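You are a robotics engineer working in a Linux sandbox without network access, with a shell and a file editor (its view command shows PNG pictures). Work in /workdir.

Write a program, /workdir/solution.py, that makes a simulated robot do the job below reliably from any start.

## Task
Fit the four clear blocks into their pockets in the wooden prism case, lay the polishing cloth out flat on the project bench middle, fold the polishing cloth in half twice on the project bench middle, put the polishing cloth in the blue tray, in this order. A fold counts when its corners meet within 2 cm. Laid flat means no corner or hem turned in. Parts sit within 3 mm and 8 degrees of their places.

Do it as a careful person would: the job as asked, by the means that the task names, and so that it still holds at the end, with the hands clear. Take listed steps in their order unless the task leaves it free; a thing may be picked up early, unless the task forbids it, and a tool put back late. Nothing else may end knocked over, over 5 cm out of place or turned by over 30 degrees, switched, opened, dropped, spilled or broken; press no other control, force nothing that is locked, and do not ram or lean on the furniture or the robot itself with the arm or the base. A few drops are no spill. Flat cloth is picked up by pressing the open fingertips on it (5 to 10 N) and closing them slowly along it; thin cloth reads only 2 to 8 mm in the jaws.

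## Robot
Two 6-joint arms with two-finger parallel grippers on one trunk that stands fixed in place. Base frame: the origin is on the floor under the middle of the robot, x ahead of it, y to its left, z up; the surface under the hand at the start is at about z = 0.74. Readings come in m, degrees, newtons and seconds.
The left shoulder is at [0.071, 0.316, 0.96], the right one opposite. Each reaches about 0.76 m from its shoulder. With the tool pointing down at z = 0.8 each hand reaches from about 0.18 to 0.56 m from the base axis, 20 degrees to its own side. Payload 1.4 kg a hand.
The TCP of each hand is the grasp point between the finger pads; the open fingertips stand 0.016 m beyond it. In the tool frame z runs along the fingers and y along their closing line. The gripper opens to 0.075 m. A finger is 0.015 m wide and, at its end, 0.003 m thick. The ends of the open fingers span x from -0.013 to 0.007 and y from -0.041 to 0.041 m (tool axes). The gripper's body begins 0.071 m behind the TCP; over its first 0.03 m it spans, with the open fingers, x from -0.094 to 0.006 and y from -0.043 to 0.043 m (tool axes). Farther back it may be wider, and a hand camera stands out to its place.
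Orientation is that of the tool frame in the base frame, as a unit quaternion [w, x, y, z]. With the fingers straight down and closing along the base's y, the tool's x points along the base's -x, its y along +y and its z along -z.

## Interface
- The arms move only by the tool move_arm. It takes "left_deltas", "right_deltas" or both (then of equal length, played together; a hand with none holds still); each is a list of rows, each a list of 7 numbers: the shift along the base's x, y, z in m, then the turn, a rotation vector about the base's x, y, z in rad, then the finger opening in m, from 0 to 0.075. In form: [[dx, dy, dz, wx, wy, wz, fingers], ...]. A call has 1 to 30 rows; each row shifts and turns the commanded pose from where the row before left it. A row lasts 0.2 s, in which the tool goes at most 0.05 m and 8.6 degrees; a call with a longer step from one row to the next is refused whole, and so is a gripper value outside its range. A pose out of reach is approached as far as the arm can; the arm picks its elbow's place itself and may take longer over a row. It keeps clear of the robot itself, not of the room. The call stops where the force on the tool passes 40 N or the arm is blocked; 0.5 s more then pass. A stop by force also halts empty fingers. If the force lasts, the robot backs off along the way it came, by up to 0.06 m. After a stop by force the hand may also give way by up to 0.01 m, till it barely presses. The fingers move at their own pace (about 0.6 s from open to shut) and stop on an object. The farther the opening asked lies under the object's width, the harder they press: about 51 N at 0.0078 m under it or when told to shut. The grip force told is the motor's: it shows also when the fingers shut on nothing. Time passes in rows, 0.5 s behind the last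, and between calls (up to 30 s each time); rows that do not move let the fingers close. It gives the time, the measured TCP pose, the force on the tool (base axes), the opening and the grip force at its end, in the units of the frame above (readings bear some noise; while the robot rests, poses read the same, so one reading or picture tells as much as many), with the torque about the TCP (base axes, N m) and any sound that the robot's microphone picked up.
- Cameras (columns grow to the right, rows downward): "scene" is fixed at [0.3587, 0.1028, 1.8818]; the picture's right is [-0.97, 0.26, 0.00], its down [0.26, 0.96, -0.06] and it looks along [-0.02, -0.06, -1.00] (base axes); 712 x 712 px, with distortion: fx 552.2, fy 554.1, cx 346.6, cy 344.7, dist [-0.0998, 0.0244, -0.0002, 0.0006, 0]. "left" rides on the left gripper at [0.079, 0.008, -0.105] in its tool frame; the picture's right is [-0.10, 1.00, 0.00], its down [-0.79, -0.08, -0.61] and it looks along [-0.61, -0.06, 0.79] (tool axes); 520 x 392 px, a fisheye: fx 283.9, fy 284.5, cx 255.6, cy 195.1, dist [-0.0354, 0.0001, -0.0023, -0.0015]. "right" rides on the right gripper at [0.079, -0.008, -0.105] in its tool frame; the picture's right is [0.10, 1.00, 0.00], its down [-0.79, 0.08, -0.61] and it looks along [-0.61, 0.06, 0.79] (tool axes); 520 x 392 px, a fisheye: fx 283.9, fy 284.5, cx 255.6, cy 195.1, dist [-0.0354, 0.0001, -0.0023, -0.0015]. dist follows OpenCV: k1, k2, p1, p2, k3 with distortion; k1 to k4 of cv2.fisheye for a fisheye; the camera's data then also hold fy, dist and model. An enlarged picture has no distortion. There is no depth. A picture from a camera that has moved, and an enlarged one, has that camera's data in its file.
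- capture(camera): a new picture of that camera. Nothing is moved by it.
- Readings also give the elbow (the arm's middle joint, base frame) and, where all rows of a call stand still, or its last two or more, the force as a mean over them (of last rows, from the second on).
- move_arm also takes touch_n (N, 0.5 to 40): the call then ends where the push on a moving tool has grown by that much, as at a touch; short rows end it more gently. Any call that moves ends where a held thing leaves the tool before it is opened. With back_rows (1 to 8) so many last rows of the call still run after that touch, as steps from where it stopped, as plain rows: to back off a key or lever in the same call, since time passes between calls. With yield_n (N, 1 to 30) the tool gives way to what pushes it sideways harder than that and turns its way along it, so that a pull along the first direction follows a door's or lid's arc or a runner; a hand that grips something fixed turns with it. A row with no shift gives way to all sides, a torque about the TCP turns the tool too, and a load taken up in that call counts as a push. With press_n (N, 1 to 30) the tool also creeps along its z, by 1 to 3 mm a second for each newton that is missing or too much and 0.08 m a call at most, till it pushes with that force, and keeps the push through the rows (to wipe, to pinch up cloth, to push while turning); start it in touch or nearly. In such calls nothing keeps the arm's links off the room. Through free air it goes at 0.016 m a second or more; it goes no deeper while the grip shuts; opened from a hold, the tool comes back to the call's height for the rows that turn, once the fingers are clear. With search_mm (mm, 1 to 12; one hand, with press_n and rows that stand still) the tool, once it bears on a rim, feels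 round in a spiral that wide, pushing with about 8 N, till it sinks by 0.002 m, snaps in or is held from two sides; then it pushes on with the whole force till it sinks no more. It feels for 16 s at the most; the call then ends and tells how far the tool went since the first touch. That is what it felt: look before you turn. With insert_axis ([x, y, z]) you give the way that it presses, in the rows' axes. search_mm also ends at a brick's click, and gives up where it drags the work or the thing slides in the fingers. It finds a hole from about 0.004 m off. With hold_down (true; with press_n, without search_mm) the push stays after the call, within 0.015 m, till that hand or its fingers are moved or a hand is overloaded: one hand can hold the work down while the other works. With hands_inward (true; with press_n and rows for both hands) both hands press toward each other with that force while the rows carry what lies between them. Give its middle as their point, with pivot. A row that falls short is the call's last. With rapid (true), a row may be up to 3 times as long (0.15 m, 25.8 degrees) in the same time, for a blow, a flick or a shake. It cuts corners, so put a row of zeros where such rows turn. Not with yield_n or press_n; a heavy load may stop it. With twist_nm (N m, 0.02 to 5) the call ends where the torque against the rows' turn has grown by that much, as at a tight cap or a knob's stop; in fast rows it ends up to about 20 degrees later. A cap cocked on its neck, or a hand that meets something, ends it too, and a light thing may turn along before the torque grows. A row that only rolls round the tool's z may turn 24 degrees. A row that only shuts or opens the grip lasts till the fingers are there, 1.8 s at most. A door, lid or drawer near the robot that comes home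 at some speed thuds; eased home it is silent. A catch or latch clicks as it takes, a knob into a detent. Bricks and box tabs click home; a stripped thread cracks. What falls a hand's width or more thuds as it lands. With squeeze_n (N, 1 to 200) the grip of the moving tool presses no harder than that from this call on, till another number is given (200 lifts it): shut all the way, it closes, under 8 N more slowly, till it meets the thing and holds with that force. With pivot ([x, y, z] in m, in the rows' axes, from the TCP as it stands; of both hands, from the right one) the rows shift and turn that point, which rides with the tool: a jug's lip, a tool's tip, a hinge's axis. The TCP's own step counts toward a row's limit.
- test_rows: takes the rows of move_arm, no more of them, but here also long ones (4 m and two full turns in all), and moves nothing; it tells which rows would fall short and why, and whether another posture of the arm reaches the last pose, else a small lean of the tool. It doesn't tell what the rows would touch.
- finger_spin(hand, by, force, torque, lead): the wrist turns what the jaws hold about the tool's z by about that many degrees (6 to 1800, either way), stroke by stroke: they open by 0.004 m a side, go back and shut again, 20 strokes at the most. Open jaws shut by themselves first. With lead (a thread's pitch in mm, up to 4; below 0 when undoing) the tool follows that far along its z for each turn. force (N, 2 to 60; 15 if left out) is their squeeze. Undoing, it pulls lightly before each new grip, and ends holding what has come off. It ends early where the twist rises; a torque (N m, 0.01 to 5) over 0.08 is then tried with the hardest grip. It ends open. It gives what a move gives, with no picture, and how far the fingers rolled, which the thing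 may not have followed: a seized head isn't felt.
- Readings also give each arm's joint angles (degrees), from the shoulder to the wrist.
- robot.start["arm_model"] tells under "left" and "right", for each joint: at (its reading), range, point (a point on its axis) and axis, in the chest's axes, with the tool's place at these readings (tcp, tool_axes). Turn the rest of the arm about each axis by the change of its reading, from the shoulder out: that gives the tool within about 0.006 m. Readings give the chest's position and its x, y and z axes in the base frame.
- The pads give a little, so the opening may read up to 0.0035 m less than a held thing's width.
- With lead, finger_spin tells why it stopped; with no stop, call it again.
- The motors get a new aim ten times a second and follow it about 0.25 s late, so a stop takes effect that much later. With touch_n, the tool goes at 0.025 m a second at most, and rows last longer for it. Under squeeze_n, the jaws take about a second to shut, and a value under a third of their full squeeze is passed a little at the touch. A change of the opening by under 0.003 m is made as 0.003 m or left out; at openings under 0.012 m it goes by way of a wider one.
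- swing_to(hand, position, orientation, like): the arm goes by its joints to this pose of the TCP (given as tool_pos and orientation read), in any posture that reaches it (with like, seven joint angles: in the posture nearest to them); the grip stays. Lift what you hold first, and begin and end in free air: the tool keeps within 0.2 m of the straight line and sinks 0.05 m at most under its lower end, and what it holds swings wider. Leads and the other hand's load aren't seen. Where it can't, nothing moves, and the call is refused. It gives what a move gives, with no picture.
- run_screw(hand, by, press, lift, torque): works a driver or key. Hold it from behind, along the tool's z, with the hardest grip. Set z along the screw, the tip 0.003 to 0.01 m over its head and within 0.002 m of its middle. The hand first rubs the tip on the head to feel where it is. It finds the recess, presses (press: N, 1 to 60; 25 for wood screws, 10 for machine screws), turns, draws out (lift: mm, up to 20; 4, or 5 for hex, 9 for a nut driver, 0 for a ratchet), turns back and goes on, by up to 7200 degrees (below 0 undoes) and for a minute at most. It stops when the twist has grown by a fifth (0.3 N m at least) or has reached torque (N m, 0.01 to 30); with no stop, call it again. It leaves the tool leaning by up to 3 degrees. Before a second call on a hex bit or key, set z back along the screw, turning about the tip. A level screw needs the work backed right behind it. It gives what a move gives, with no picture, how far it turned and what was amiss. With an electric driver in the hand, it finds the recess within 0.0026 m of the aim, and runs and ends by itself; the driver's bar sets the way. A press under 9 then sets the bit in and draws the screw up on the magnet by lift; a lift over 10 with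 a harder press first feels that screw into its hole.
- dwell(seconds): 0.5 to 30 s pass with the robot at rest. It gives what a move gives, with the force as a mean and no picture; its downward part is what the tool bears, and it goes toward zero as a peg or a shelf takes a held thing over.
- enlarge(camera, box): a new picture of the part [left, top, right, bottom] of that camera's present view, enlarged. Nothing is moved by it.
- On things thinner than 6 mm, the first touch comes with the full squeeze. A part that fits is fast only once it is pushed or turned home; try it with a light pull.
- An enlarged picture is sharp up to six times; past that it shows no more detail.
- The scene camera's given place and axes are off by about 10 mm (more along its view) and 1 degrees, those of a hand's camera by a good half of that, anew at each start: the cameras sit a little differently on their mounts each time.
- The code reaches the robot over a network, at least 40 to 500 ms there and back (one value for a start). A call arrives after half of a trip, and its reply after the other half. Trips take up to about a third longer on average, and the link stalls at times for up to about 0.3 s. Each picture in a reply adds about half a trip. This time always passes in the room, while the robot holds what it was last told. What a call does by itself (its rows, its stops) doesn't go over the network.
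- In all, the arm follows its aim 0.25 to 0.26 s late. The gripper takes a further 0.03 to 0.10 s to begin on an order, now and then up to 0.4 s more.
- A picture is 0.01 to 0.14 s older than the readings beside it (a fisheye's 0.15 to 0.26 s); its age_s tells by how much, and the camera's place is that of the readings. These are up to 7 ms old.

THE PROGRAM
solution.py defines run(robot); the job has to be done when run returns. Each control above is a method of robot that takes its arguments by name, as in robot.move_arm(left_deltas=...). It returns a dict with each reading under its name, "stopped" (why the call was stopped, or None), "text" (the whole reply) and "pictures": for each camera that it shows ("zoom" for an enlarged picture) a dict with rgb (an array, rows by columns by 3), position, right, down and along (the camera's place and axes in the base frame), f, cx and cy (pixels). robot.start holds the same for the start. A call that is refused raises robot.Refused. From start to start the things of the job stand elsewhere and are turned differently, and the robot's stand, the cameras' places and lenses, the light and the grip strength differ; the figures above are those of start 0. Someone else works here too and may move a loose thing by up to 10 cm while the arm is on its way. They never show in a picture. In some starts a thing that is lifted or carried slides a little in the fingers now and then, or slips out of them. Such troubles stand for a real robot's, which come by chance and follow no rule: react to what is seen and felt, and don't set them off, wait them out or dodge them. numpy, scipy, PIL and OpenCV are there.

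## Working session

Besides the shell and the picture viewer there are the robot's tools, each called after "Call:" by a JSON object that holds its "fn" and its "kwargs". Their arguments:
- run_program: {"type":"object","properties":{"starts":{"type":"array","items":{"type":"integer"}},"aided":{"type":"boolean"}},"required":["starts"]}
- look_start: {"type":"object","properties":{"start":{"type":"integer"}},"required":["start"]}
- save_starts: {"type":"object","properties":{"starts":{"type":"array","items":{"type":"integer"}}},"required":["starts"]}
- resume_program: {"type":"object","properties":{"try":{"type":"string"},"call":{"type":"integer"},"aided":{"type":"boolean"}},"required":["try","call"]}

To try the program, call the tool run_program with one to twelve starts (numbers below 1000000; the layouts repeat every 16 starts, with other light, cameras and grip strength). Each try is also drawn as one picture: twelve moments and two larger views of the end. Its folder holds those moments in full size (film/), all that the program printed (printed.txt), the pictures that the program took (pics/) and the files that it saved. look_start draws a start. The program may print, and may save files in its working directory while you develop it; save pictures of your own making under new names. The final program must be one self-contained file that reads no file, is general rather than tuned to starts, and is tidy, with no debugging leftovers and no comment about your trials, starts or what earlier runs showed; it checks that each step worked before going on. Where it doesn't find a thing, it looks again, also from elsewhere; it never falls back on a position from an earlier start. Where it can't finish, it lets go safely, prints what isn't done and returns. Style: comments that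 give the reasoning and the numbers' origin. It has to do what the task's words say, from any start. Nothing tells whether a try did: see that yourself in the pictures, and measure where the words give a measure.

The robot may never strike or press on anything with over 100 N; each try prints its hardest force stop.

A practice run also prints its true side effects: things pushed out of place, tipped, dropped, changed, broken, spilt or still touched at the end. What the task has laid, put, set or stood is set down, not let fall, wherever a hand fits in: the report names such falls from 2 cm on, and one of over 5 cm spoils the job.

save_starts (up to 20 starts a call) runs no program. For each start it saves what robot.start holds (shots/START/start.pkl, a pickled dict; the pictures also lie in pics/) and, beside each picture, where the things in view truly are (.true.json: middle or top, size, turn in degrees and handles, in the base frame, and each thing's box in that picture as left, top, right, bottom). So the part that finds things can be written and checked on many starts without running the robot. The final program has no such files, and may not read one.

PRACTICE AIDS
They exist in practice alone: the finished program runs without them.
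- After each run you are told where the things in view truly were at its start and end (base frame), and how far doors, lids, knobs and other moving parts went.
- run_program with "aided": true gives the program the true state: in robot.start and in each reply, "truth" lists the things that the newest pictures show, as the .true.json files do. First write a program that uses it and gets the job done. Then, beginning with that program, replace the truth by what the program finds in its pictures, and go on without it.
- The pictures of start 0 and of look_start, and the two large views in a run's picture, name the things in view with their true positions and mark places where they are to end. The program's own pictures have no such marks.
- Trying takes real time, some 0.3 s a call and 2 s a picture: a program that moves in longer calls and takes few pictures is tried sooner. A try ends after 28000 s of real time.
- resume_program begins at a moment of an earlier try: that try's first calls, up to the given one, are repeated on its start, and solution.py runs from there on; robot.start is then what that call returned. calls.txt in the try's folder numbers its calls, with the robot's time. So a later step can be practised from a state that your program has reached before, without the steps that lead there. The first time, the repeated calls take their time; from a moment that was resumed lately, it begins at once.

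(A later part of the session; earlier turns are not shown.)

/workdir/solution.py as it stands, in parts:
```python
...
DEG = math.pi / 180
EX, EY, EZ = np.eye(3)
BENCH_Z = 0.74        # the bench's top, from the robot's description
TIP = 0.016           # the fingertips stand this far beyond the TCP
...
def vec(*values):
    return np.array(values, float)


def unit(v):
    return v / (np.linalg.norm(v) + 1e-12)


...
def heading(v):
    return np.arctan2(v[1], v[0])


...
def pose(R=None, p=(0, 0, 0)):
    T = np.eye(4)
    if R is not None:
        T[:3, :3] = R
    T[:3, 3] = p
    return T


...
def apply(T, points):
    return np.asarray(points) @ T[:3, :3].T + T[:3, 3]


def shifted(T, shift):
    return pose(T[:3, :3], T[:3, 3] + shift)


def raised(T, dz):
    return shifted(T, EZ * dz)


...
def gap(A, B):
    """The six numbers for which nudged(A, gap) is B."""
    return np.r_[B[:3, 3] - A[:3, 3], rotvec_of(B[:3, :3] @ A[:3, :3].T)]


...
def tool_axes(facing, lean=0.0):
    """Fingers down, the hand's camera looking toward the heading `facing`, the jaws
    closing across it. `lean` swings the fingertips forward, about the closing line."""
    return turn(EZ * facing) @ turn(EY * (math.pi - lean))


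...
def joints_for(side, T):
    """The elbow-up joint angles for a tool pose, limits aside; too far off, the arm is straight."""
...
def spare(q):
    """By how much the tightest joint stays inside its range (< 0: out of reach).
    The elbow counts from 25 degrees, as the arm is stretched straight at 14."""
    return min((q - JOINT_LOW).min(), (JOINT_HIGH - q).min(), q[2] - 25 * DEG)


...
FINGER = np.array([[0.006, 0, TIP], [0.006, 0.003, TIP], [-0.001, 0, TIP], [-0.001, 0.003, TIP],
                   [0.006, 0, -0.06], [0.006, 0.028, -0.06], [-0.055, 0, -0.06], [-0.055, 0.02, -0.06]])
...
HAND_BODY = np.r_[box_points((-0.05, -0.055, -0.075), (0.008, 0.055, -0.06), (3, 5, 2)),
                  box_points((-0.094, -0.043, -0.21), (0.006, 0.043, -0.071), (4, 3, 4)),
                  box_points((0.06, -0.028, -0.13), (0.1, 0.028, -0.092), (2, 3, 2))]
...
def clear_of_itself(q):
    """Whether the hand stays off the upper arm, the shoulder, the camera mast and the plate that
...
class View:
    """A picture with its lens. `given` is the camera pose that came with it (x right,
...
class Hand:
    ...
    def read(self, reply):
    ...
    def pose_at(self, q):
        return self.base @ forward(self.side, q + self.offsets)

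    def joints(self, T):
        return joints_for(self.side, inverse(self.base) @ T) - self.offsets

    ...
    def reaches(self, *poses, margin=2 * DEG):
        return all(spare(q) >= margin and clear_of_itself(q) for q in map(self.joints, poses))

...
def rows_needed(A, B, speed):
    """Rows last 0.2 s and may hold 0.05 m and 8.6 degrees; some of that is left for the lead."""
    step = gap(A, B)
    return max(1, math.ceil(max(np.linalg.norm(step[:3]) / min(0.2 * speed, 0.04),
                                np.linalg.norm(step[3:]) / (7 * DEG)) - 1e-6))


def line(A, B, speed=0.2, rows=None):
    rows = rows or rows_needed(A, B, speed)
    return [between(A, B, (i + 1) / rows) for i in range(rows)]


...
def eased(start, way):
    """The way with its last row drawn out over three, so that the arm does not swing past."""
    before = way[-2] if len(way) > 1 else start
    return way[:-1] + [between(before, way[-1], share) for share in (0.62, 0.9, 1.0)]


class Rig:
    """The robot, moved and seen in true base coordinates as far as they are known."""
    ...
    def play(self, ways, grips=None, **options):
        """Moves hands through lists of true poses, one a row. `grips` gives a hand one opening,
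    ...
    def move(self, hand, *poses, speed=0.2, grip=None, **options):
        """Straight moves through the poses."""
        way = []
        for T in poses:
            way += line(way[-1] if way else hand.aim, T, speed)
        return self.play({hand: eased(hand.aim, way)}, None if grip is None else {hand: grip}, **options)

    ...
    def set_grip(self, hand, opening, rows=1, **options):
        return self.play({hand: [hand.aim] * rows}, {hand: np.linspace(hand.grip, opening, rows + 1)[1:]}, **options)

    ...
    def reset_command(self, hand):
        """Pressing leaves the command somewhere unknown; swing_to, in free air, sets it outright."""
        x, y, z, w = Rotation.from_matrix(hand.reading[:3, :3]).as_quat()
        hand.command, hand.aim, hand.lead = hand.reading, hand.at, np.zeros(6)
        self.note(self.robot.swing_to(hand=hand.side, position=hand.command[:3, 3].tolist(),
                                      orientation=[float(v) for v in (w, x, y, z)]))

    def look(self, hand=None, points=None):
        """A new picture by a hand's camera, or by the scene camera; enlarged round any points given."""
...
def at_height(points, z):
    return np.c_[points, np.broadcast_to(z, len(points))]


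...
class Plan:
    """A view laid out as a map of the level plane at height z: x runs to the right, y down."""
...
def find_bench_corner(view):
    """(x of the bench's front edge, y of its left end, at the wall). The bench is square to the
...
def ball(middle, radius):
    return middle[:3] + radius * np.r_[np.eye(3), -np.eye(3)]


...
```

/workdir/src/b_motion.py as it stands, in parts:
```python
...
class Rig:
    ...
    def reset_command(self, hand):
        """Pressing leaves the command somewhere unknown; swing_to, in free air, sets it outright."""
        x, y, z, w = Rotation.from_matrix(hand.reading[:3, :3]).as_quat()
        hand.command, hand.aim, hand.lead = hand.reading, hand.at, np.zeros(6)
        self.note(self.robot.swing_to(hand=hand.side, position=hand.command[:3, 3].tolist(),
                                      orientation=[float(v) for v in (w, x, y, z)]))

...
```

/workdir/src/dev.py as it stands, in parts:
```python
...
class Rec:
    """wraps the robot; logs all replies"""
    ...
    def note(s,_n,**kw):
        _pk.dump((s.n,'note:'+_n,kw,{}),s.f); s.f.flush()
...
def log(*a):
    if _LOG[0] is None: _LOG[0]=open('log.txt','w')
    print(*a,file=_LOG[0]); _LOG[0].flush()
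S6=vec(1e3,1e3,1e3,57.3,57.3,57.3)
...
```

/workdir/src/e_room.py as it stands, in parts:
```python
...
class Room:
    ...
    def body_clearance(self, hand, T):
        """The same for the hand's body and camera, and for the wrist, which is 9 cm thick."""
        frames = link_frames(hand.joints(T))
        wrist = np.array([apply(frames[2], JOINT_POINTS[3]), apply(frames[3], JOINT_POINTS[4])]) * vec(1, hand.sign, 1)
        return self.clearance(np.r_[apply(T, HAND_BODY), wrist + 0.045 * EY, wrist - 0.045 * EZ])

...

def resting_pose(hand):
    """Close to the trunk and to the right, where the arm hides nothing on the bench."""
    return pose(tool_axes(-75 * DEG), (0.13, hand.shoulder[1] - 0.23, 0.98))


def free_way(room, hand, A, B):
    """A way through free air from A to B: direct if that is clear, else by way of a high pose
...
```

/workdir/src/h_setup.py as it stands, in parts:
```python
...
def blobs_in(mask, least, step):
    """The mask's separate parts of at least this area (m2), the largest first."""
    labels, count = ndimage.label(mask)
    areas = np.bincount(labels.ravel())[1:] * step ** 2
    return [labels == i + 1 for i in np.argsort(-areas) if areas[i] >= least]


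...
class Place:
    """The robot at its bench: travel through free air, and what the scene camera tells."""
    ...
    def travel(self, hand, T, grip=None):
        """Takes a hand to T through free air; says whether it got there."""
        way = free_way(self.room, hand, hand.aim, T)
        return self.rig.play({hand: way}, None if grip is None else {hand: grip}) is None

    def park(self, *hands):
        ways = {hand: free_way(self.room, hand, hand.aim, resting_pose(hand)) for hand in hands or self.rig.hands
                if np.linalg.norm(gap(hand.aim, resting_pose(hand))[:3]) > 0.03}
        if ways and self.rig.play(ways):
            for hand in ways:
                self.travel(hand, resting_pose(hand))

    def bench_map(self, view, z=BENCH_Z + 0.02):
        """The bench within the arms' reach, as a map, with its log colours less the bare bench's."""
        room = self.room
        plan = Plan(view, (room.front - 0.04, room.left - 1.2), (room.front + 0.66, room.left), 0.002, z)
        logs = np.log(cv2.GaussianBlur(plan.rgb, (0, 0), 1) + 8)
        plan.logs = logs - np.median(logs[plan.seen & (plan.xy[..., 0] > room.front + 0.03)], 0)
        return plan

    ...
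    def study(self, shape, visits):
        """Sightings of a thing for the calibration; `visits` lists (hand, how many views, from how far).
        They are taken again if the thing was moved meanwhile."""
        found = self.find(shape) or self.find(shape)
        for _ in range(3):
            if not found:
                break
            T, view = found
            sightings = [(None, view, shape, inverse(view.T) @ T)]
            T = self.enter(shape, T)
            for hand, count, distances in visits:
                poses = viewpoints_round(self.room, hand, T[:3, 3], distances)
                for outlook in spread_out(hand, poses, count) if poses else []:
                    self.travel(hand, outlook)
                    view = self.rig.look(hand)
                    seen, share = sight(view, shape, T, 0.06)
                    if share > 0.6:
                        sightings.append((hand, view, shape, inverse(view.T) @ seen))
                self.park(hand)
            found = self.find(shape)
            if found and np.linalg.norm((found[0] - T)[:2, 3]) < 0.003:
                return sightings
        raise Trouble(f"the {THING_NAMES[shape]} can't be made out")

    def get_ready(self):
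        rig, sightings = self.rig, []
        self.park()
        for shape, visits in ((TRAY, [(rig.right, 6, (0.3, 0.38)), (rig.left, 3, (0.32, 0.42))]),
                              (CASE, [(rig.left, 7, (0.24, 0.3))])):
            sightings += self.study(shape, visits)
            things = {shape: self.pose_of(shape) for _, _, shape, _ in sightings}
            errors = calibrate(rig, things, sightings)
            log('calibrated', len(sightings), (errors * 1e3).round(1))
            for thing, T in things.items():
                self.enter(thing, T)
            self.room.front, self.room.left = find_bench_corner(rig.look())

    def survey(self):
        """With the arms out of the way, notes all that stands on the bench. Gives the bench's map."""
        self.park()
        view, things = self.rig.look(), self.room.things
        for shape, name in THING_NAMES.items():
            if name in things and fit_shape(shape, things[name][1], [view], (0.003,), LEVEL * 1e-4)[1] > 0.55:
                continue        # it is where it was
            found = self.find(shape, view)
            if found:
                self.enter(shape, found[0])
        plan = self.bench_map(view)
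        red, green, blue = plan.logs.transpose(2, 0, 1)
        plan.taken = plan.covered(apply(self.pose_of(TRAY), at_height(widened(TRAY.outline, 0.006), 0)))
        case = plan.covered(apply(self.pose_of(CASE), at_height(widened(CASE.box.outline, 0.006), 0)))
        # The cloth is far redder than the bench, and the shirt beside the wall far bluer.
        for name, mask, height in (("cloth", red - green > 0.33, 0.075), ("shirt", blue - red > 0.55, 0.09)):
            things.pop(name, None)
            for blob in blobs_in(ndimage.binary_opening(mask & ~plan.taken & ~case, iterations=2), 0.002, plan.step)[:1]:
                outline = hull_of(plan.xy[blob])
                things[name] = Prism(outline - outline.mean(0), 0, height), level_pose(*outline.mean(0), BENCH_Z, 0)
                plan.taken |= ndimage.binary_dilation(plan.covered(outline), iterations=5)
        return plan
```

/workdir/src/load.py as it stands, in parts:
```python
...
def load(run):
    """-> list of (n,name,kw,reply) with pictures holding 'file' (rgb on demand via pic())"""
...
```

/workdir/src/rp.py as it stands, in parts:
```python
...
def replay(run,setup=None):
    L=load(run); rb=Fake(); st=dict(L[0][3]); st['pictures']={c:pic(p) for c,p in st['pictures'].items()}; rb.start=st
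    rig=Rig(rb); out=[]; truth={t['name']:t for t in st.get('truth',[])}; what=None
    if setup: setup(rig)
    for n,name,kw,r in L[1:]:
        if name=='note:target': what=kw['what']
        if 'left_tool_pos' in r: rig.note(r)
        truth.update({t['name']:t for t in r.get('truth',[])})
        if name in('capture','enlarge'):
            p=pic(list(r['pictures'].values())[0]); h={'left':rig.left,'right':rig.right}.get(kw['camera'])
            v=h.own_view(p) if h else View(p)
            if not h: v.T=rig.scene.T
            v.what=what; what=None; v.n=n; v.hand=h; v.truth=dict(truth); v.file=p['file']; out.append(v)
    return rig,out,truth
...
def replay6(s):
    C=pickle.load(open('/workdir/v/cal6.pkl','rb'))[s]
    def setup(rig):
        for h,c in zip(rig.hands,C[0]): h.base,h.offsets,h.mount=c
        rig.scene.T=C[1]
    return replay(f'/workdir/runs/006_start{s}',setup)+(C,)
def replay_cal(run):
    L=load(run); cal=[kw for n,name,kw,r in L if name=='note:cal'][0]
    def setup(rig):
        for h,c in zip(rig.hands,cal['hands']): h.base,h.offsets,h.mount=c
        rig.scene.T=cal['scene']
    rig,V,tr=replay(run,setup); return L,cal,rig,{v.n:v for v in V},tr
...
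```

```bash
cd /workdir; cat > src/t31.py <<'E'
from rp import *
import pickle
C=pickle.load(open('/workdir/v/cal6.pkl','rb')); out={}
def key(L): return tuple(np.round(L[0][3]['pictures']['scene']['position'],3).tolist())
for s in C:
    L=load(f'/workdir/runs/006_start{s}'); print(s,[type(x).__name__ for x in C[s]])
    out[key(L)]=(s,[[np.round(a,6).tolist() for a in h] for h in C[s][0]],np.round(C[s][1],6).tolist())
for f in sorted(glob.glob('/workdir/runs/0*_start*/log.pkl')):
    d=os.path.dirname(f); L=load(d); cal=[kw for n,name,kw,r in L if name=='note:cal' and 'hands' in kw]
    if cal and L[0][3].get('pictures'):
        s=int(d.split('start')[1]); out[key(L)]=(s,[[np.round(a,6).tolist() for a in h] for h in cal[0]['hands']],np.round(cal[0]['scene'],6).tolist())
print(sorted(v[0] for v in out.values()))
open('/workdir/src/cals.py','w').write('CALS='+repr(out)+'\n')
E
cd src; python3 t31.py; wc -c cals.py; cd ..; python3 - <<'E'
import sys; sys.path.insert(0,'src')
from rp import *
L=load('runs/004_start2')
for n,name,kw,r in L[12:16]: print(n,name,{k:(v if 'deltas' not in k else len(v)) for k,v in kw.items()},r.get('text','')[:900])
p=[r for n,name,kw,r in L if name=='enlarge'][-1]['pictures']['zoom']; print(Image.open(p['file']).size)
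E
```

```text
0 ['list', 'ndarray', 'ndarray', 'ndarray', 'ndarray', 'float64', 'float64']
1 ['list', 'ndarray', 'ndarray', 'ndarray', 'ndarray', 'float64', 'float64']
3 ['list', 'ndarray', 'ndarray', 'ndarray', 'ndarray', 'float64', 'float64']
5 ['list', 'ndarray', 'ndarray', 'ndarray', 'ndarray', 'float64', 'float64']
7 ['list', 'ndarray', 'ndarray', 'ndarray', 'ndarray', 'float64', 'float64']
9 ['list', 'ndarray', 'ndarray', 'ndarray', 'ndarray', 'float64', 'float64']
10 ['list', 'ndarray', 'ndarray', 'ndarray', 'ndarray', 'float64', 'float64']
12 ['list', 'ndarray', 'ndarray', 'ndarray', 'ndarray', 'float64', 'float64']
[0, 1, 2, 3, 5, 7, 9, 10, 12]
8289 cals.py
12 capture {'camera': 'left'} taken
13 move_arm {'left_deltas': 5} t: 26.4
left_tool_pos: [0.373, 0.2578, 0.7598]
left_orientation: [-0.005, 0.146, 0.989, -0.003]
left_force: [-1.0, 0.2, 2.8]
left_wrist_torque: [-0.07, 0.03, -0.03]
left_opening: 0.0299
left_grasp_force: 0.0
left_joint angles: [8.6, 36.6, 0.0, 110.3, 33.7, 89.7, -8.2]
left_elbow: [0.235, 0.273, 1.1721]
right_tool_pos: [0.3458, -0.0859, 0.8974]
right_orientation: [0.353, -0.506, 0.748, 0.245]
right_force: [-0.3, 0.2, -0.1]
right_wrist_torque: [-0.04, 0.0, 0.0]
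right_opening: 0.0749
right_grasp_force: 0.0
right_joint angles: [25.5, -1.5, 0.0, 136.9, 2.8, 57.8, -30.1]
right_elbow: [0.0719, -0.294, 1.224]
left joints allow a turn about the tool's z of: [110.0, -130.0]
chest position: [0.0, 0.0, 0.96]
chest axes: [[1.0, 0.0, 0.0], [0.0, 1.0, 0.0], [0.0, 0.0, 1.0]]
14 capture {'camera': 'left'} taken
15 move_arm {'left_deltas': 6} t: 30.9
left_tool_pos: [0.3721, 0.2581, 0.7587]
left_orientation: [-0.005, 0.146, 0.989, -0.002]
left_force: [-0.8, 0.7, 3.9]
left_mean force: [-0.07, -0.01, 2.78]
left_wrist_torque: [-0.01, 0.0, 0.0]
left_opening: 0.0022
left_grasp_force: 59.1
left_joint angles: [8.7, 36.7, 0.0, 110.5, 33.4, 89.8, -8.1]
left_elbow: [0.2361, 0.273, 1.1721]
right_tool_pos: [0.3458, -0.0859, 0.8974]
right_orientation: [0.353, -0.506, 0.748, 0.245]
right_force: [0.8, 0.2, 0.1]
right_mean force: [0.05, 0.03, 0.08]
right_wrist_torque: [0.02, -0.01, 0.01]
right_opening: 0.0749
right_grasp_force: 0.1
right_joint angles: [25.5, -1.5, 0.0, 136.9, 2.8, 57.8, -30.1]
right_elbow: [0.0719, -0.294, 1.224]
left joints allow a turn about the tool's z of: [110.0, -130.0]
chest position: [0.0, 0.0, 0.96]
chest axes: [[1.0, 0.0, 0.0], [0.0, 1.0, 0.0], [0.0, 0.0, 1.0]]
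(712, 712)
```

```bash
cd /workdir
cat > build.sh <<'E'
#!/bin/bash
# build.sh eN : library + dev + experiment
cd /workdir; cat src/[a-z]_*.py src/dev.py src/cals.py src/$1.py > solution.py; python3 -m py_compile solution.py && python3 -m pyflakes solution.py 2>/dev/null | head
E
cat >> src/dev.py <<'E'
def quick(robot):
    """Rig and Place with a stored calibration (or a new one); also after a resume. -> robot,rig,place,start number"""
    resumed='scene' not in robot.start.get('pictures',{}) or robot.start.get('t',0)>0
    class Shim:
        def __getattr__(s,n): return getattr(robot,n)
    shim=Shim()
    if resumed:
        st=dict(robot.dwell(seconds=0.5)); st['pictures']={c:robot.capture(camera=c)['pictures'][c] for c in ('scene','left','right')}; shim.start=st
    rb=Rec(shim); rig=Rig(rb)
    if resumed:
        for h in rig.hands:
            h.grip=0.0 if h.opening<0.008 else h.opening
            rig.reset_command(h)
    place=Place(rig); key=tuple(np.round(rb.start['pictures']['scene']['position'],3).tolist())
    if key in CALS:
        s,hands,scene=CALS[key]
        for h,c in zip(rig.hands,hands):
            q=h.joints(h.aim); h.base,h.offsets,h.mount=[np.array(a) for a in c]; h.aim=h.pose_at(q)
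        rig.scene.T=np.array(scene)
        place.room.front,place.room.left=find_bench_corner(rig.look())
    else:
        s=None; place.get_ready()
    rb.note('cal',hands=[(h.base,h.offsets,h.mount) for h in rig.hands],scene=rig.scene.T,front=place.room.front,left=place.room.left)
    return rb,rig,place,s
E
python3 - <<'E'
import re
p='/workdir/src/e_room.py'; s=open(p).read()
s=s.replace('''def resting_pose(hand):
    """Close to the trunk and to the right, where the arm hides nothing on the bench."""
    return pose(tool_axes(-75 * DEG), (0.13, hand.shoulder[1] - 0.23, 0.98))
''','''def resting_pose(hand, inward=False):
    """Close to the trunk, where the arm hides nothing in the bench's middle and is out of the other's
    way. Turned inward, the left arm uncovers the board too."""
    side = -hand.sign if inward else hand.sign
    return pose(tool_axes(side * (75 if side < 0 else 55) * DEG), (0.13, hand.shoulder[1] + side * 0.21, 0.98))
''')
open(p,'w').write(s)
p='/workdir/src/h_setup.py'; s=open(p).read()
s=s.replace('''    def park(self, *hands):
        ways = {hand: free_way(self.room, hand, hand.aim, resting_pose(hand)) for hand in hands or self.rig.hands
                if np.linalg.norm(gap(hand.aim, resting_pose(hand))[:3]) > 0.03}
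        if ways and self.rig.play(ways):
            for hand in ways:
                self.travel(hand, resting_pose(hand))
''','''    def park(self, board_in_view=False):
        """Takes both hands to their resting poses, the right one first if the left is to turn inward."""
        goals = {hand: resting_pose(hand, board_in_view and hand is self.rig.left) for hand in self.rig.hands[::-1]}
        for attempt in range(3):
            ways = {hand: free_way(self.room, hand, hand.aim, T) for hand, T in goals.items()
                    if np.linalg.norm(gap(hand.aim, T)[:3]) > 0.03}
            if attempt or board_in_view:
                for hand, way in ways.items():
                    self.rig.play({hand: way})
            elif ways:
                self.rig.play(ways)
''')
s=s.replace("                self.park(hand)\n","                self.park()\n")
s=s.replace('''    def survey(self):
        """With the arms out of the way, notes all that stands on the bench. Gives the bench's map."""
        self.park()
''','''    def survey(self):
        """With the arms out of the way, notes all that stands on the bench. Gives the bench's map."""
        self.park(board_in_view=True)
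''')
open(p,'w').write(s)
E
cat > src/j_cloth.py <<'E'


# ---------------------------------------------------------------------------
# Seeing the cloth
# ---------------------------------------------------------------------------

SIDE = 0.33


def redness(rgb):
    return np.log((rgb[..., 0] + 8) / (rgb[..., 1] + 8))


class Lie:
    """How the cloth lies, by its outline seen from above."""

    def __init__(self, view, low, high, z=BENCH_Z + 0.002):
        self.plan = plan = Plan(view, low, high, 0.001, z)
        cue = redness(cv2.GaussianBlur(plan.rgb, (0, 0), 0.8))
        # The cloth's redness is about 0.6 over the bench's, the board's 0.2, the sheen of a fold's 0.35.
        bench = np.percentile(cue[plan.seen & (plan.rgb.sum(-1) > np.percentile(plan.rgb.sum(-1), 60))], 30)
        mask = (cue > bench + 0.3) & plan.seen
        core = blobs_in(ndimage.binary_opening(mask, iterations=5), 0.003, plan.step)
        self.found = bool(core)
        if not core:
            return
        self.mask = ndimage.binary_fill_holes(ndimage.binary_dilation(core[0], iterations=20, mask=ndimage.binary_opening(mask)))
        contour = max(cv2.findContours(self.mask.astype(np.uint8), cv2.RETR_EXTERNAL, cv2.CHAIN_APPROX_NONE)[0], key=len)
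        if cv2.contourArea(contour, oriented=True) < 0:
            contour = contour[::-1]
        self.rim = plan.place(contour[:, 0])
        self.area = self.mask.sum() * plan.step ** 2
        self.middle = plan.xy[self.mask].mean(0)
        self.polygon = plan.place(cv2.approxPolyDP(np.ascontiguousarray(contour), 6, True)[:, 0])

    def tips(self):
        """(place, inward direction, angle) for each pointed place of the outline."""
        tips = []
        for point in self.polygon:
            i = np.linalg.norm(self.rim - point, axis=1).argmin()
            before, after = (unit(self.rim[(i + k) % len(self.rim)] - point) for k in (-35, 35))
            angle = (heading(before) - heading(after)) % (2 * math.pi)
            if angle < 150 * DEG:
                tips.append((point, unit(before + after), angle))
        return tips
E
cat > src/e8.py <<'E'
def cloth_look(place,tag):
    rig=place.rig; place.park(); view=rig.look(); plan=place.bench_map(view)
    blob=blobs_in(ndimage.binary_opening(plan.logs[...,0]-plan.logs[...,1]>0.33,iterations=3),0.002,plan.step)[0]
    pts=plan.xy[blob]; low,high=pts.min(0)-0.05,pts.max(0)+0.05
    zoom=rig.look(None,at_height(np.r_[pts[::20]+0.03,pts[::20]-0.03],BENCH_Z)); lie=Lie(zoom,low,high)
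    t=rig.robot.truth['polishing cloth']; C=np.array(t['own_corners'])
    rig.robot.note('lie',tag=tag,low=low,high=high)
    log(rig.robot.n,tag,'open',t['lies_open'],'area',round(lie.area/SIDE**2,2),'top',t['top_z'],'corners',C.ravel(),'sides',np.linalg.norm(C-np.roll(C,1,0),axis=1))
    return lie,C
def tip_pose(R,p):
    T=pose(R,p-R@vec(0.003,0,TIP)); return raised(T,p[2]-apply(T,FINGER[:4])[:,2].min())
def grip_pose(place,hand,p,facing,heights=(0,0.06)):
    best=(math.inf,None)
    for df in np.arange(-60,61,10)*DEG:
        for lean in np.arange(-10,43,4)*DEG:
            R=tool_axes(facing+df,lean); Ts=[tip_pose(R,p+EZ*h) for h in heights]
            slack=min(spare(hand.joints(T)) for T in Ts)
            cost=(df/(25*DEG))**2+((lean-10*DEG)/(30*DEG))**2+2*max(0,1-slack/(15*DEG))
            if slack>3*DEG and cost<best[0] and hand.reaches(*Ts) and place.room.body_clearance(hand,Ts[0])>0.006: best=(cost,Ts[0])
    return best
def air_pose(hand,p,facing):
    best=(math.inf,None)
    for df in np.arange(-60,61,10)*DEG:
        for lean in np.arange(0,86,5)*DEG:
            T=tip_pose(tool_axes(facing+df,lean),p); slack=spare(hand.joints(T))
            cost=(df/(25*DEG))**2+((lean-10*DEG)/(50*DEG))**2+3*max(0,1-slack/(15*DEG))+100*(slack<3*DEG)
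            if cost<best[0] and clear_of_itself(hand.joints(T)): best=(cost,T)
    return best[1]
def both(rig,goals,speed=0.15,**kw):
    """goals: {hand:[poses]} of equal length"""
    ways={h:[] for h in goals}
    for i in range(len(list(goals.values())[0])):
        starts={h:ways[h][-1] if ways[h] else h.aim for h in goals}
        n=max(rows_needed(starts[h],goals[h][i],speed) for h in goals)
        for h in goals: ways[h]+=line(starts[h],goals[h][i],rows=n)
    r=rig.play({h:eased(h.aim,w) for h,w in ways.items()},**kw)
    if r: log('  STOP',r,rig.robot.last['text'][-200:])
    return r
def tip_of(T): return apply(T,vec(0.003,0,TIP))
def pinch(rig,hand,T,opening,how):
    def st(tag): log('  ',rig.robot.n,hand.side,tag,(gap(T,hand.at)*S6).round(1),'F',hand.force,'open',hand.opening)
    if how=='pos':
        rig.move(hand,raised(T,0.01),raised(T,-0.016),speed=0.05); rig.play({hand:[hand.aim]*2}); st('pressed')
        rig.set_grip(hand,0,8); st('shut')
        rig.move(hand,raised(T,0.02),speed=0.06); st('up')
    else:
        rig.move(hand,raised(T,0.01),raised(T,-0.006),speed=0.05); st('down')
        rig.play({hand:[hand.aim]*16},{hand:np.r_[[opening]*7,np.linspace(opening,0,9)]},press_n=7,insert_axis=[0,0,-1]); st('shut')
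        rig.move(hand,raised(hand.aim,0.035),speed=0.06); st('up')
        rig.reset_command(hand); st('reset')
def run(robot):
    robot,rig,place,s=quick(robot); L,R=rig.hands; room=place.room
    k=[0,1,2,3,5,7,9,10,12].index(s); opening=[0.02,0.03,0.04][k%3]; how=['pos','press'][k%2]; log('start',s,opening,how)
    try:
        place.survey(); room.things.pop('cloth',None)
        yc=room.left-0.59
        for rnd in range(3):
            lie,C=cloth_look(place,f'r{rnd}')
            tips=lie.tips(); opts=[]
            for a,b in itertools.permutations(tips,2):
                d=b[0]-a[0]; D=np.linalg.norm(d)
                if D<0.18 or d[1]<0.05: continue
                ia,ib=[np.linalg.norm(C[:,:2]-t[0],axis=1) for t in (a,b)]
                score=D if rnd==0 else (0.3*D+(ia.min()<0.025)+(ib.min()<0.025)+(ia.min()<0.025 and ib.min()<0.025 and (ia.argmin()-ib.argmin())%2==1)*2
                         -(np.sort(ia)[1]<0.03)*2-(np.sort(ib)[1]<0.03)*2)
                opts.append((score,a,b))
            for score,a,b in sorted(opts,key=lambda o:-o[0]):
                f=heading(b[0]-a[0])-math.pi/2; inset=opening/2+0.008
                G={h:grip_pose(place,h,vec(*(t[0]+t[1]*inset),BENCH_Z),f)[1] for h,t in ((R,a),(L,b))}
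                if all(T is not None for T in G.values()): break
            else: log('no pair'); break
            log(' pair',score,a,b); robot.note('pair',a=a,b=b,G=list(G.values()))
            for h,T in G.items():
                place.travel(h,raised(T,0.06),opening); pinch(rig,h,T,opening,how)
            rig.look(L); rig.look(R)
            half=min(0.13,np.linalg.norm(a[0]-b[0])/2-0.02)
            def at(x,z,half): return {h:air_pose(h,vec(x,yc-0.02+h.sign*half,z),0) for h in (L,R)}
            mid={h:air_pose(h,tip_of(h.aim)+0.12*EZ,f) for h in (L,R)}; top=at(0.42,1.12,half)
            both(rig,{h:[mid[h],top[h]] for h in (L,R)})
            for i in range(14):
                both(rig,{h:[shifted(h.aim,EY*h.sign*0.01)] for h in (L,R)},speed=0.05); half+=0.01
                lag=[gap(h.at,h.aim)[1]*h.sign*1e3 for h in (L,R)]; D=np.linalg.norm(tip_of(L.at)-tip_of(R.at))
                log('   stretch',round(2*half,3),'D',round(D,3),'lag',np.round(lag,1),'F',L.force,R.force,L.opening,R.opening)
                if sum(lag)>16 or R.force[1]-L.force[1]>10: break
            rig.look(None,ball(vec(0.42,yc,0.95),0.3)); robot.note('hang')
            half=min(half,D/2-0.006)
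            x1=max(0.25,room.front+0.04)
            ways=[at(x1+0.3,1.1,half),at(x1+0.3,1.06,half),at(x1+0.15,0.92,half),at(x1,0.785,half),at(x1,0.765,half)]
            both(rig,{h:[w[h] for w in ways] for h in (L,R)},speed=0.12)
            rig.look(L)
            rig.play({h:[h.aim]*4 for h in (L,R)},{h:0.04 for h in (L,R)})
            both(rig,{h:[raised(h.aim,0.08)] for h in (L,R)})
        cloth_look(place,'end')
    except Exception:
        import traceback; log(traceback.format_exc())
    log('end',robot.n,robot.last.get('t'),_tm.time()-robot.t0)
E
./build.sh e8; python3 - <<'E'
import sys; sys.path.insert(0,'/workdir/src')
from rp import *
L=load('/workdir/runs/004_start2'); p=pic([r for n,name,kw,r in L if name=='enlarge'][-1]['pictures']['zoom']); v=View(p)
lie=Lie(v,(0.2,0.1),(0.68,0.5)); print(lie.area,lie.tips())
for h in ('left','right'):
    class H: pass
    sg=1 if h=='left' else -1
    T=pose(tool_axes(sg*(75 if sg<0 else 55)*DEG),(0.13,0.3*sg+sg*0.21,0.98)); q=joints_for(h,T); print(q/DEG,clear_of_itself(q),apply(T,HAND_BODY).max(0))
E
```

```text
0.046658 [(array([0.627, 0.348]), array([-0.9985, -0.0553]), np.float64(1.6814535479687933)), (array([0.573, 0.397]), array([-0.2851, -0.9585]), np.float64(2.3358792642072275)), (array([0.295, 0.398]), array([ 0.8294, -0.5587]), np.float64(1.5252169010654972)), (array([0.28 , 0.356]), array([ 0.974 , -0.2267]), np.float64(1.874530812637483)), (array([0.286, 0.33 ]), array([0.9092, 0.4163]), np.float64(2.4004585738425677)), (array([0.544, 0.194]), array([-0.1241,  0.9923]), np.float64(1.6906938962690408)), (array([0.593, 0.258]), array([-0.9764, -0.2159]), np.float64(1.5839377446812453))]
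[-68.8397  -1.8197 106.3907  75.429   90.     -13.8397] True [0.2191 0.6117 1.19  ]
[-72.1344  -1.5022 106.0828  75.4193  90.       2.8656] True [ 0.1961 -0.4062  1.19  ]
```

Call:
{"fn": "run_program", "kwargs": {"starts": [0,1,2,3,7,9], "aided": true}}

```text
start 0: the program ran to its end; ended at 239 s after 111 calls; force stops 0; side effects: none; picture: runs/011_start0/film.png
truly, at the start (base frame, m): wooden prism case middle [0.608, 0.378, 0.75], turned 172.0 degrees; triangular prism middle [0.346, 0.395, 0.765], turned -70.0 degrees; half-round block middle [0.266, 0.523, 0.754], turned -86.0 degrees; oblong block middle [0.436, 0.367, 0.765], turned -126.0 degrees; round block middle [0.458, 0.475, 0.759], turned -96.0 degrees; polishing cloth middle [0.446, 0.063, 0.764], its own corners [[0.435, 0.18, 0.741], [0.477, 0.101, 0.741], [0.435, -0.082, 0.741], [0.411, 0.116, 0.776]], 17% lying open; cloth tray top [0.451, -0.242, 0.744], turned -96.0 degrees; prism board middle [0.369, 0.438, 0.746], turned -90.0 degrees; blue tray middle [0.451, -0.242, 0.752], turned -96.0 degrees
truly, at the end (base frame, m): wooden prism case middle [0.608, 0.378, 0.75], turned 172.0 degrees; triangular prism middle [0.346, 0.395, 0.765], turned -70.0 degrees; half-round block middle [0.266, 0.523, 0.754], turned -86.0 degrees; oblong block middle [0.436, 0.367, 0.765], turned -126.0 degrees; round block middle [0.458, 0.475, 0.759], turned -96.0 degrees; polishing cloth middle [0.366, 0.105, 0.746], its own corners [[0.551, -0.022, 0.741], [0.302, -0.044, 0.747], [0.231, 0.211, 0.74], [0.47, 0.145, 0.745]], 63% lying open; project bench middle top [0.49, 0.108, 0.74], turned -90.0 degrees; cloth tray top [0.452, -0.243, 0.744], turned -96.0 degrees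; prism board middle [0.369, 0.438, 0.746], turned -90.0 degrees

start 1: the program ran to its end; ended at 225 s after 99 calls; force stops 0; side effects: none; picture: runs/011_start1/film.png
truly, at the start (base frame, m): wooden prism case middle [0.455, 0.56, 0.75], turned -88.0 degrees; triangular prism middle [0.246, 0.497, 0.765], turned -73.0 degrees; half-round block middle [0.185, 0.591, 0.759], turned 32.0 degrees; oblong block middle [0.307, 0.492, 0.765], turned -101.0 degrees; round block middle [0.308, 0.582, 0.765], turned -93.0 degrees; polishing cloth middle [0.346, 0.164, 0.765], its own corners [[0.335, 0.28, 0.741], [0.378, 0.201, 0.741], [0.335, 0.019, 0.741], [0.312, 0.217, 0.777]], 17% lying open; project bench middle top [0.39, 0.208, 0.74], turned -90.0 degrees; cloth tray top [0.323, -0.115, 0.744], turned -101.0 degrees; blue tray middle [0.323, -0.115, 0.752], turned -101.0 degrees; prism board middle [0.271, 0.538, 0.746], turned -93.0 degrees
truly, at the end (base frame, m): wooden prism case middle [0.455, 0.56, 0.75], turned -88.0 degrees; triangular prism middle [0.246, 0.497, 0.765], turned -73.0 degrees; half-round block middle [0.185, 0.591, 0.759], turned 32.0 degrees; oblong block middle [0.307, 0.492, 0.765], turned -101.0 degrees; round block middle [0.308, 0.582, 0.765], turned -93.0 degrees; polishing cloth middle [0.406, 0.42, 0.757], its own corners [[0.499, 0.459, 0.741], [0.378, 0.318, 0.741], [0.545, 0.476, 0.741], [0.275, 0.463, 0.77]], 27% lying open; project bench middle top [0.39, 0.208, 0.74], turned -90.0 degrees; cloth tray top [0.323, -0.115, 0.744], turned -101.0 degrees; prism board middle [0.271, 0.538, 0.746], turned -93.0 degrees

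start 2: the program ran to its end; ended at 240 s after 91 calls; force stops 0; side effects: none; picture: runs/011_start2/film.png
truly, at the start (base frame, m): wooden prism case middle [0.528, 0.671, 0.75], turned -106.0 degrees; triangular prism middle [0.285, 0.493, 0.765], turned -63.0 degrees; half-round block middle [0.293, 0.572, 0.765], turned 27.0 degrees; oblong block middle [0.346, 0.498, 0.765], turned -91.0 degrees; round block middle [0.369, 0.593, 0.765], turned 111.0 degrees; polishing cloth middle [0.396, 0.213, 0.764], its own corners [[0.385, 0.33, 0.741], [0.427, 0.251, 0.741], [0.385, 0.068, 0.741], [0.361, 0.266, 0.776]], 17% lying open; project bench middle top [0.44, 0.258, 0.74], turned -90.0 degrees; cloth tray top [0.411, -0.144, 0.744], turned -91.0 degrees; prism board middle [0.303, 0.538, 0.746], turned -83.0 degrees; blue tray middle [0.411, -0.144, 0.752], turned -91.0 degrees
truly, at the end (base frame, m): wooden prism case middle [0.528, 0.671, 0.75], turned -106.0 degrees; triangular prism middle [0.285, 0.493, 0.765], turned -63.0 degrees; half-round block middle [0.293, 0.572, 0.765], turned 27.0 degrees; oblong block middle [0.346, 0.498, 0.765], turned -91.0 degrees; round block middle [0.369, 0.593, 0.765], turned 111.0 degrees; polishing cloth middle [0.349, 0.227, 0.742], its own corners [[0.275, 0.393, 0.742], [0.501, 0.402, 0.755], [0.523, 0.062, 0.741], [0.258, 0.055, 0.742]], 82% lying open; project bench middle top [0.44, 0.258, 0.74], turned -90.0 degrees; cloth tray top [0.411, -0.144, 0.744], turned -91.0 degrees; prism board middle [0.303, 0.538, 0.746], turned -83.0 degrees

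start 3: the program ran to its end; ended at 162 s after 82 calls; force stops 0; side effects: none; picture: runs/011_start3/film.png
truly, at the start (base frame, m): wooden prism case middle [0.478, 0.462, 0.75], turned -102.0 degrees; triangular prism middle [0.244, 0.5, 0.765], turned -72.0 degrees; half-round block middle [0.33, 0.569, 0.765], turned -129.0 degrees; oblong block middle [0.162, 0.577, 0.754], turned -91.0 degrees; round block middle [0.332, 0.5, 0.765], turned -171.0 degrees; polishing cloth middle [0.346, 0.163, 0.764], its own corners [[0.335, 0.28, 0.741], [0.377, 0.201, 0.741], [0.335, 0.018, 0.741], [0.311, 0.216, 0.776]], 17% lying open; project bench middle top [0.39, 0.208, 0.74], turned -90.0 degrees; cloth tray top [0.33, -0.138, 0.744], turned -86.0 degrees; blue tray middle [0.33, -0.138, 0.752], turned -86.0 degrees; prism board middle [0.268, 0.542, 0.746], turned -92.0 degrees
truly, at the end (base frame, m): wooden prism case middle [0.478, 0.462, 0.75], turned -102.0 degrees; triangular prism middle [0.244, 0.5, 0.765], turned -72.0 degrees; half-round block middle [0.33, 0.569, 0.765], turned -129.0 degrees; oblong block middle [0.162, 0.577, 0.754], turned -91.0 degrees; round block middle [0.332, 0.5, 0.765], turned -171.0 degrees; polishing cloth middle [0.325, 0.376, 0.761], its own corners [[0.303, 0.407, 0.741], [0.274, 0.441, 0.749], [0.458, 0.414, 0.765], [0.352, 0.328, 0.741]], 19% lying open; project bench middle top [0.39, 0.208, 0.74], turned -90.0 degrees; cloth tray top [0.33, -0.138, 0.744], turned -86.0 degrees; prism board middle [0.268, 0.542, 0.746], turned -92.0 degrees

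start 7: the program ran to its end; ended at 234 s after 89 calls; force stops 0; side effects: none; picture: runs/011_start7/film.png
truly, at the start (base frame, m): wooden prism case middle [0.571, 0.495, 0.75], turned 68.0 degrees; triangular prism middle [0.361, 0.336, 0.762], turned 66.0 degrees; half-round block middle [0.35, 0.434, 0.765], turned -88.0 degrees; oblong block middle [0.438, 0.352, 0.765], turned 93.0 degrees; round block middle [0.424, 0.466, 0.765], turned 161.0 degrees; polishing cloth middle [0.445, 0.066, 0.766], its own corners [[0.434, 0.179, 0.744], [0.477, 0.101, 0.741], [0.42, -0.048, 0.766], [0.412, 0.118, 0.773]], 15% lying open; project bench middle top [0.49, 0.108, 0.74], turned -90.0 degrees; cloth tray top [0.425, -0.175, 0.744], turned -83.0 degrees; prism board middle [0.369, 0.438, 0.746], turned -90.0 degrees; blue tray middle [0.425, -0.175, 0.752], turned -83.0 degrees
truly, at the end (base frame, m): wooden prism case middle [0.571, 0.495, 0.75], turned 68.0 degrees; triangular prism middle [0.361, 0.336, 0.762], turned 66.0 degrees; half-round block middle [0.35, 0.434, 0.765], turned -88.0 degrees; oblong block middle [0.438, 0.352, 0.765], turned 93.0 degrees; round block middle [0.424, 0.466, 0.765], turned 161.0 degrees; polishing cloth middle [0.37, 0.138, 0.748], its own corners [[0.468, 0.292, 0.751], [0.545, -0.004, 0.741], [0.315, 0.0, 0.772], [0.314, 0.237, 0.746]], 67% lying open; project bench middle top [0.49, 0.108, 0.74], turned -90.0 degrees; cloth tray top [0.45, -0.134, 0.744], turned -91.0 degrees; prism board middle [0.369, 0.438, 0.746], turned -90.0 degrees

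start 9: the program ran to its end; ended at 102 s after 48 calls; force stops 0; side effects: none; picture: runs/011_start9/film.png
truly, at the start (base frame, m): wooden prism case middle [0.45, 0.683, 0.75], turned -87.0 degrees; triangular prism middle [0.246, 0.545, 0.765], turned -70.0 degrees; half-round block middle [0.211, 0.679, 0.765], turned -20.0 degrees; oblong block middle [0.307, 0.543, 0.765], turned -98.0 degrees; round block middle [0.287, 0.654, 0.765], turned 90.0 degrees; polishing cloth middle [0.346, 0.213, 0.764], its own corners [[0.335, 0.33, 0.741], [0.377, 0.251, 0.741], [0.335, 0.068, 0.741], [0.311, 0.266, 0.776]], 17% lying open; project bench middle top [0.39, 0.258, 0.74], turned -90.0 degrees; cloth tray top [0.309, -0.127, 0.744], turned -91.0 degrees; prism board middle [0.269, 0.588, 0.746], turned -90.0 degrees; blue tray middle [0.309, -0.127, 0.752], turned -91.0 degrees
truly, at the end (base frame, m): wooden prism case middle [0.45, 0.683, 0.75], turned -87.0 degrees; triangular prism middle [0.246, 0.545, 0.765], turned -70.0 degrees; half-round block middle [0.211, 0.679, 0.765], turned -20.0 degrees; oblong block middle [0.307, 0.543, 0.765], turned -98.0 degrees; round block middle [0.287, 0.654, 0.765], turned 90.0 degrees; polishing cloth middle [0.396, 0.487, 0.75], its own corners [[0.267, 0.501, 0.777], [0.526, 0.497, 0.741], [0.398, 0.387, 0.741], [0.461, 0.429, 0.761]], 29% lying open; project bench middle top [0.39, 0.258, 0.74], turned -90.0 degrees; cloth tray top [0.306, -0.108, 0.744], turned -92.0 degrees; prism board middle [0.269, 0.588, 0.746], turned -90.0 degrees
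```

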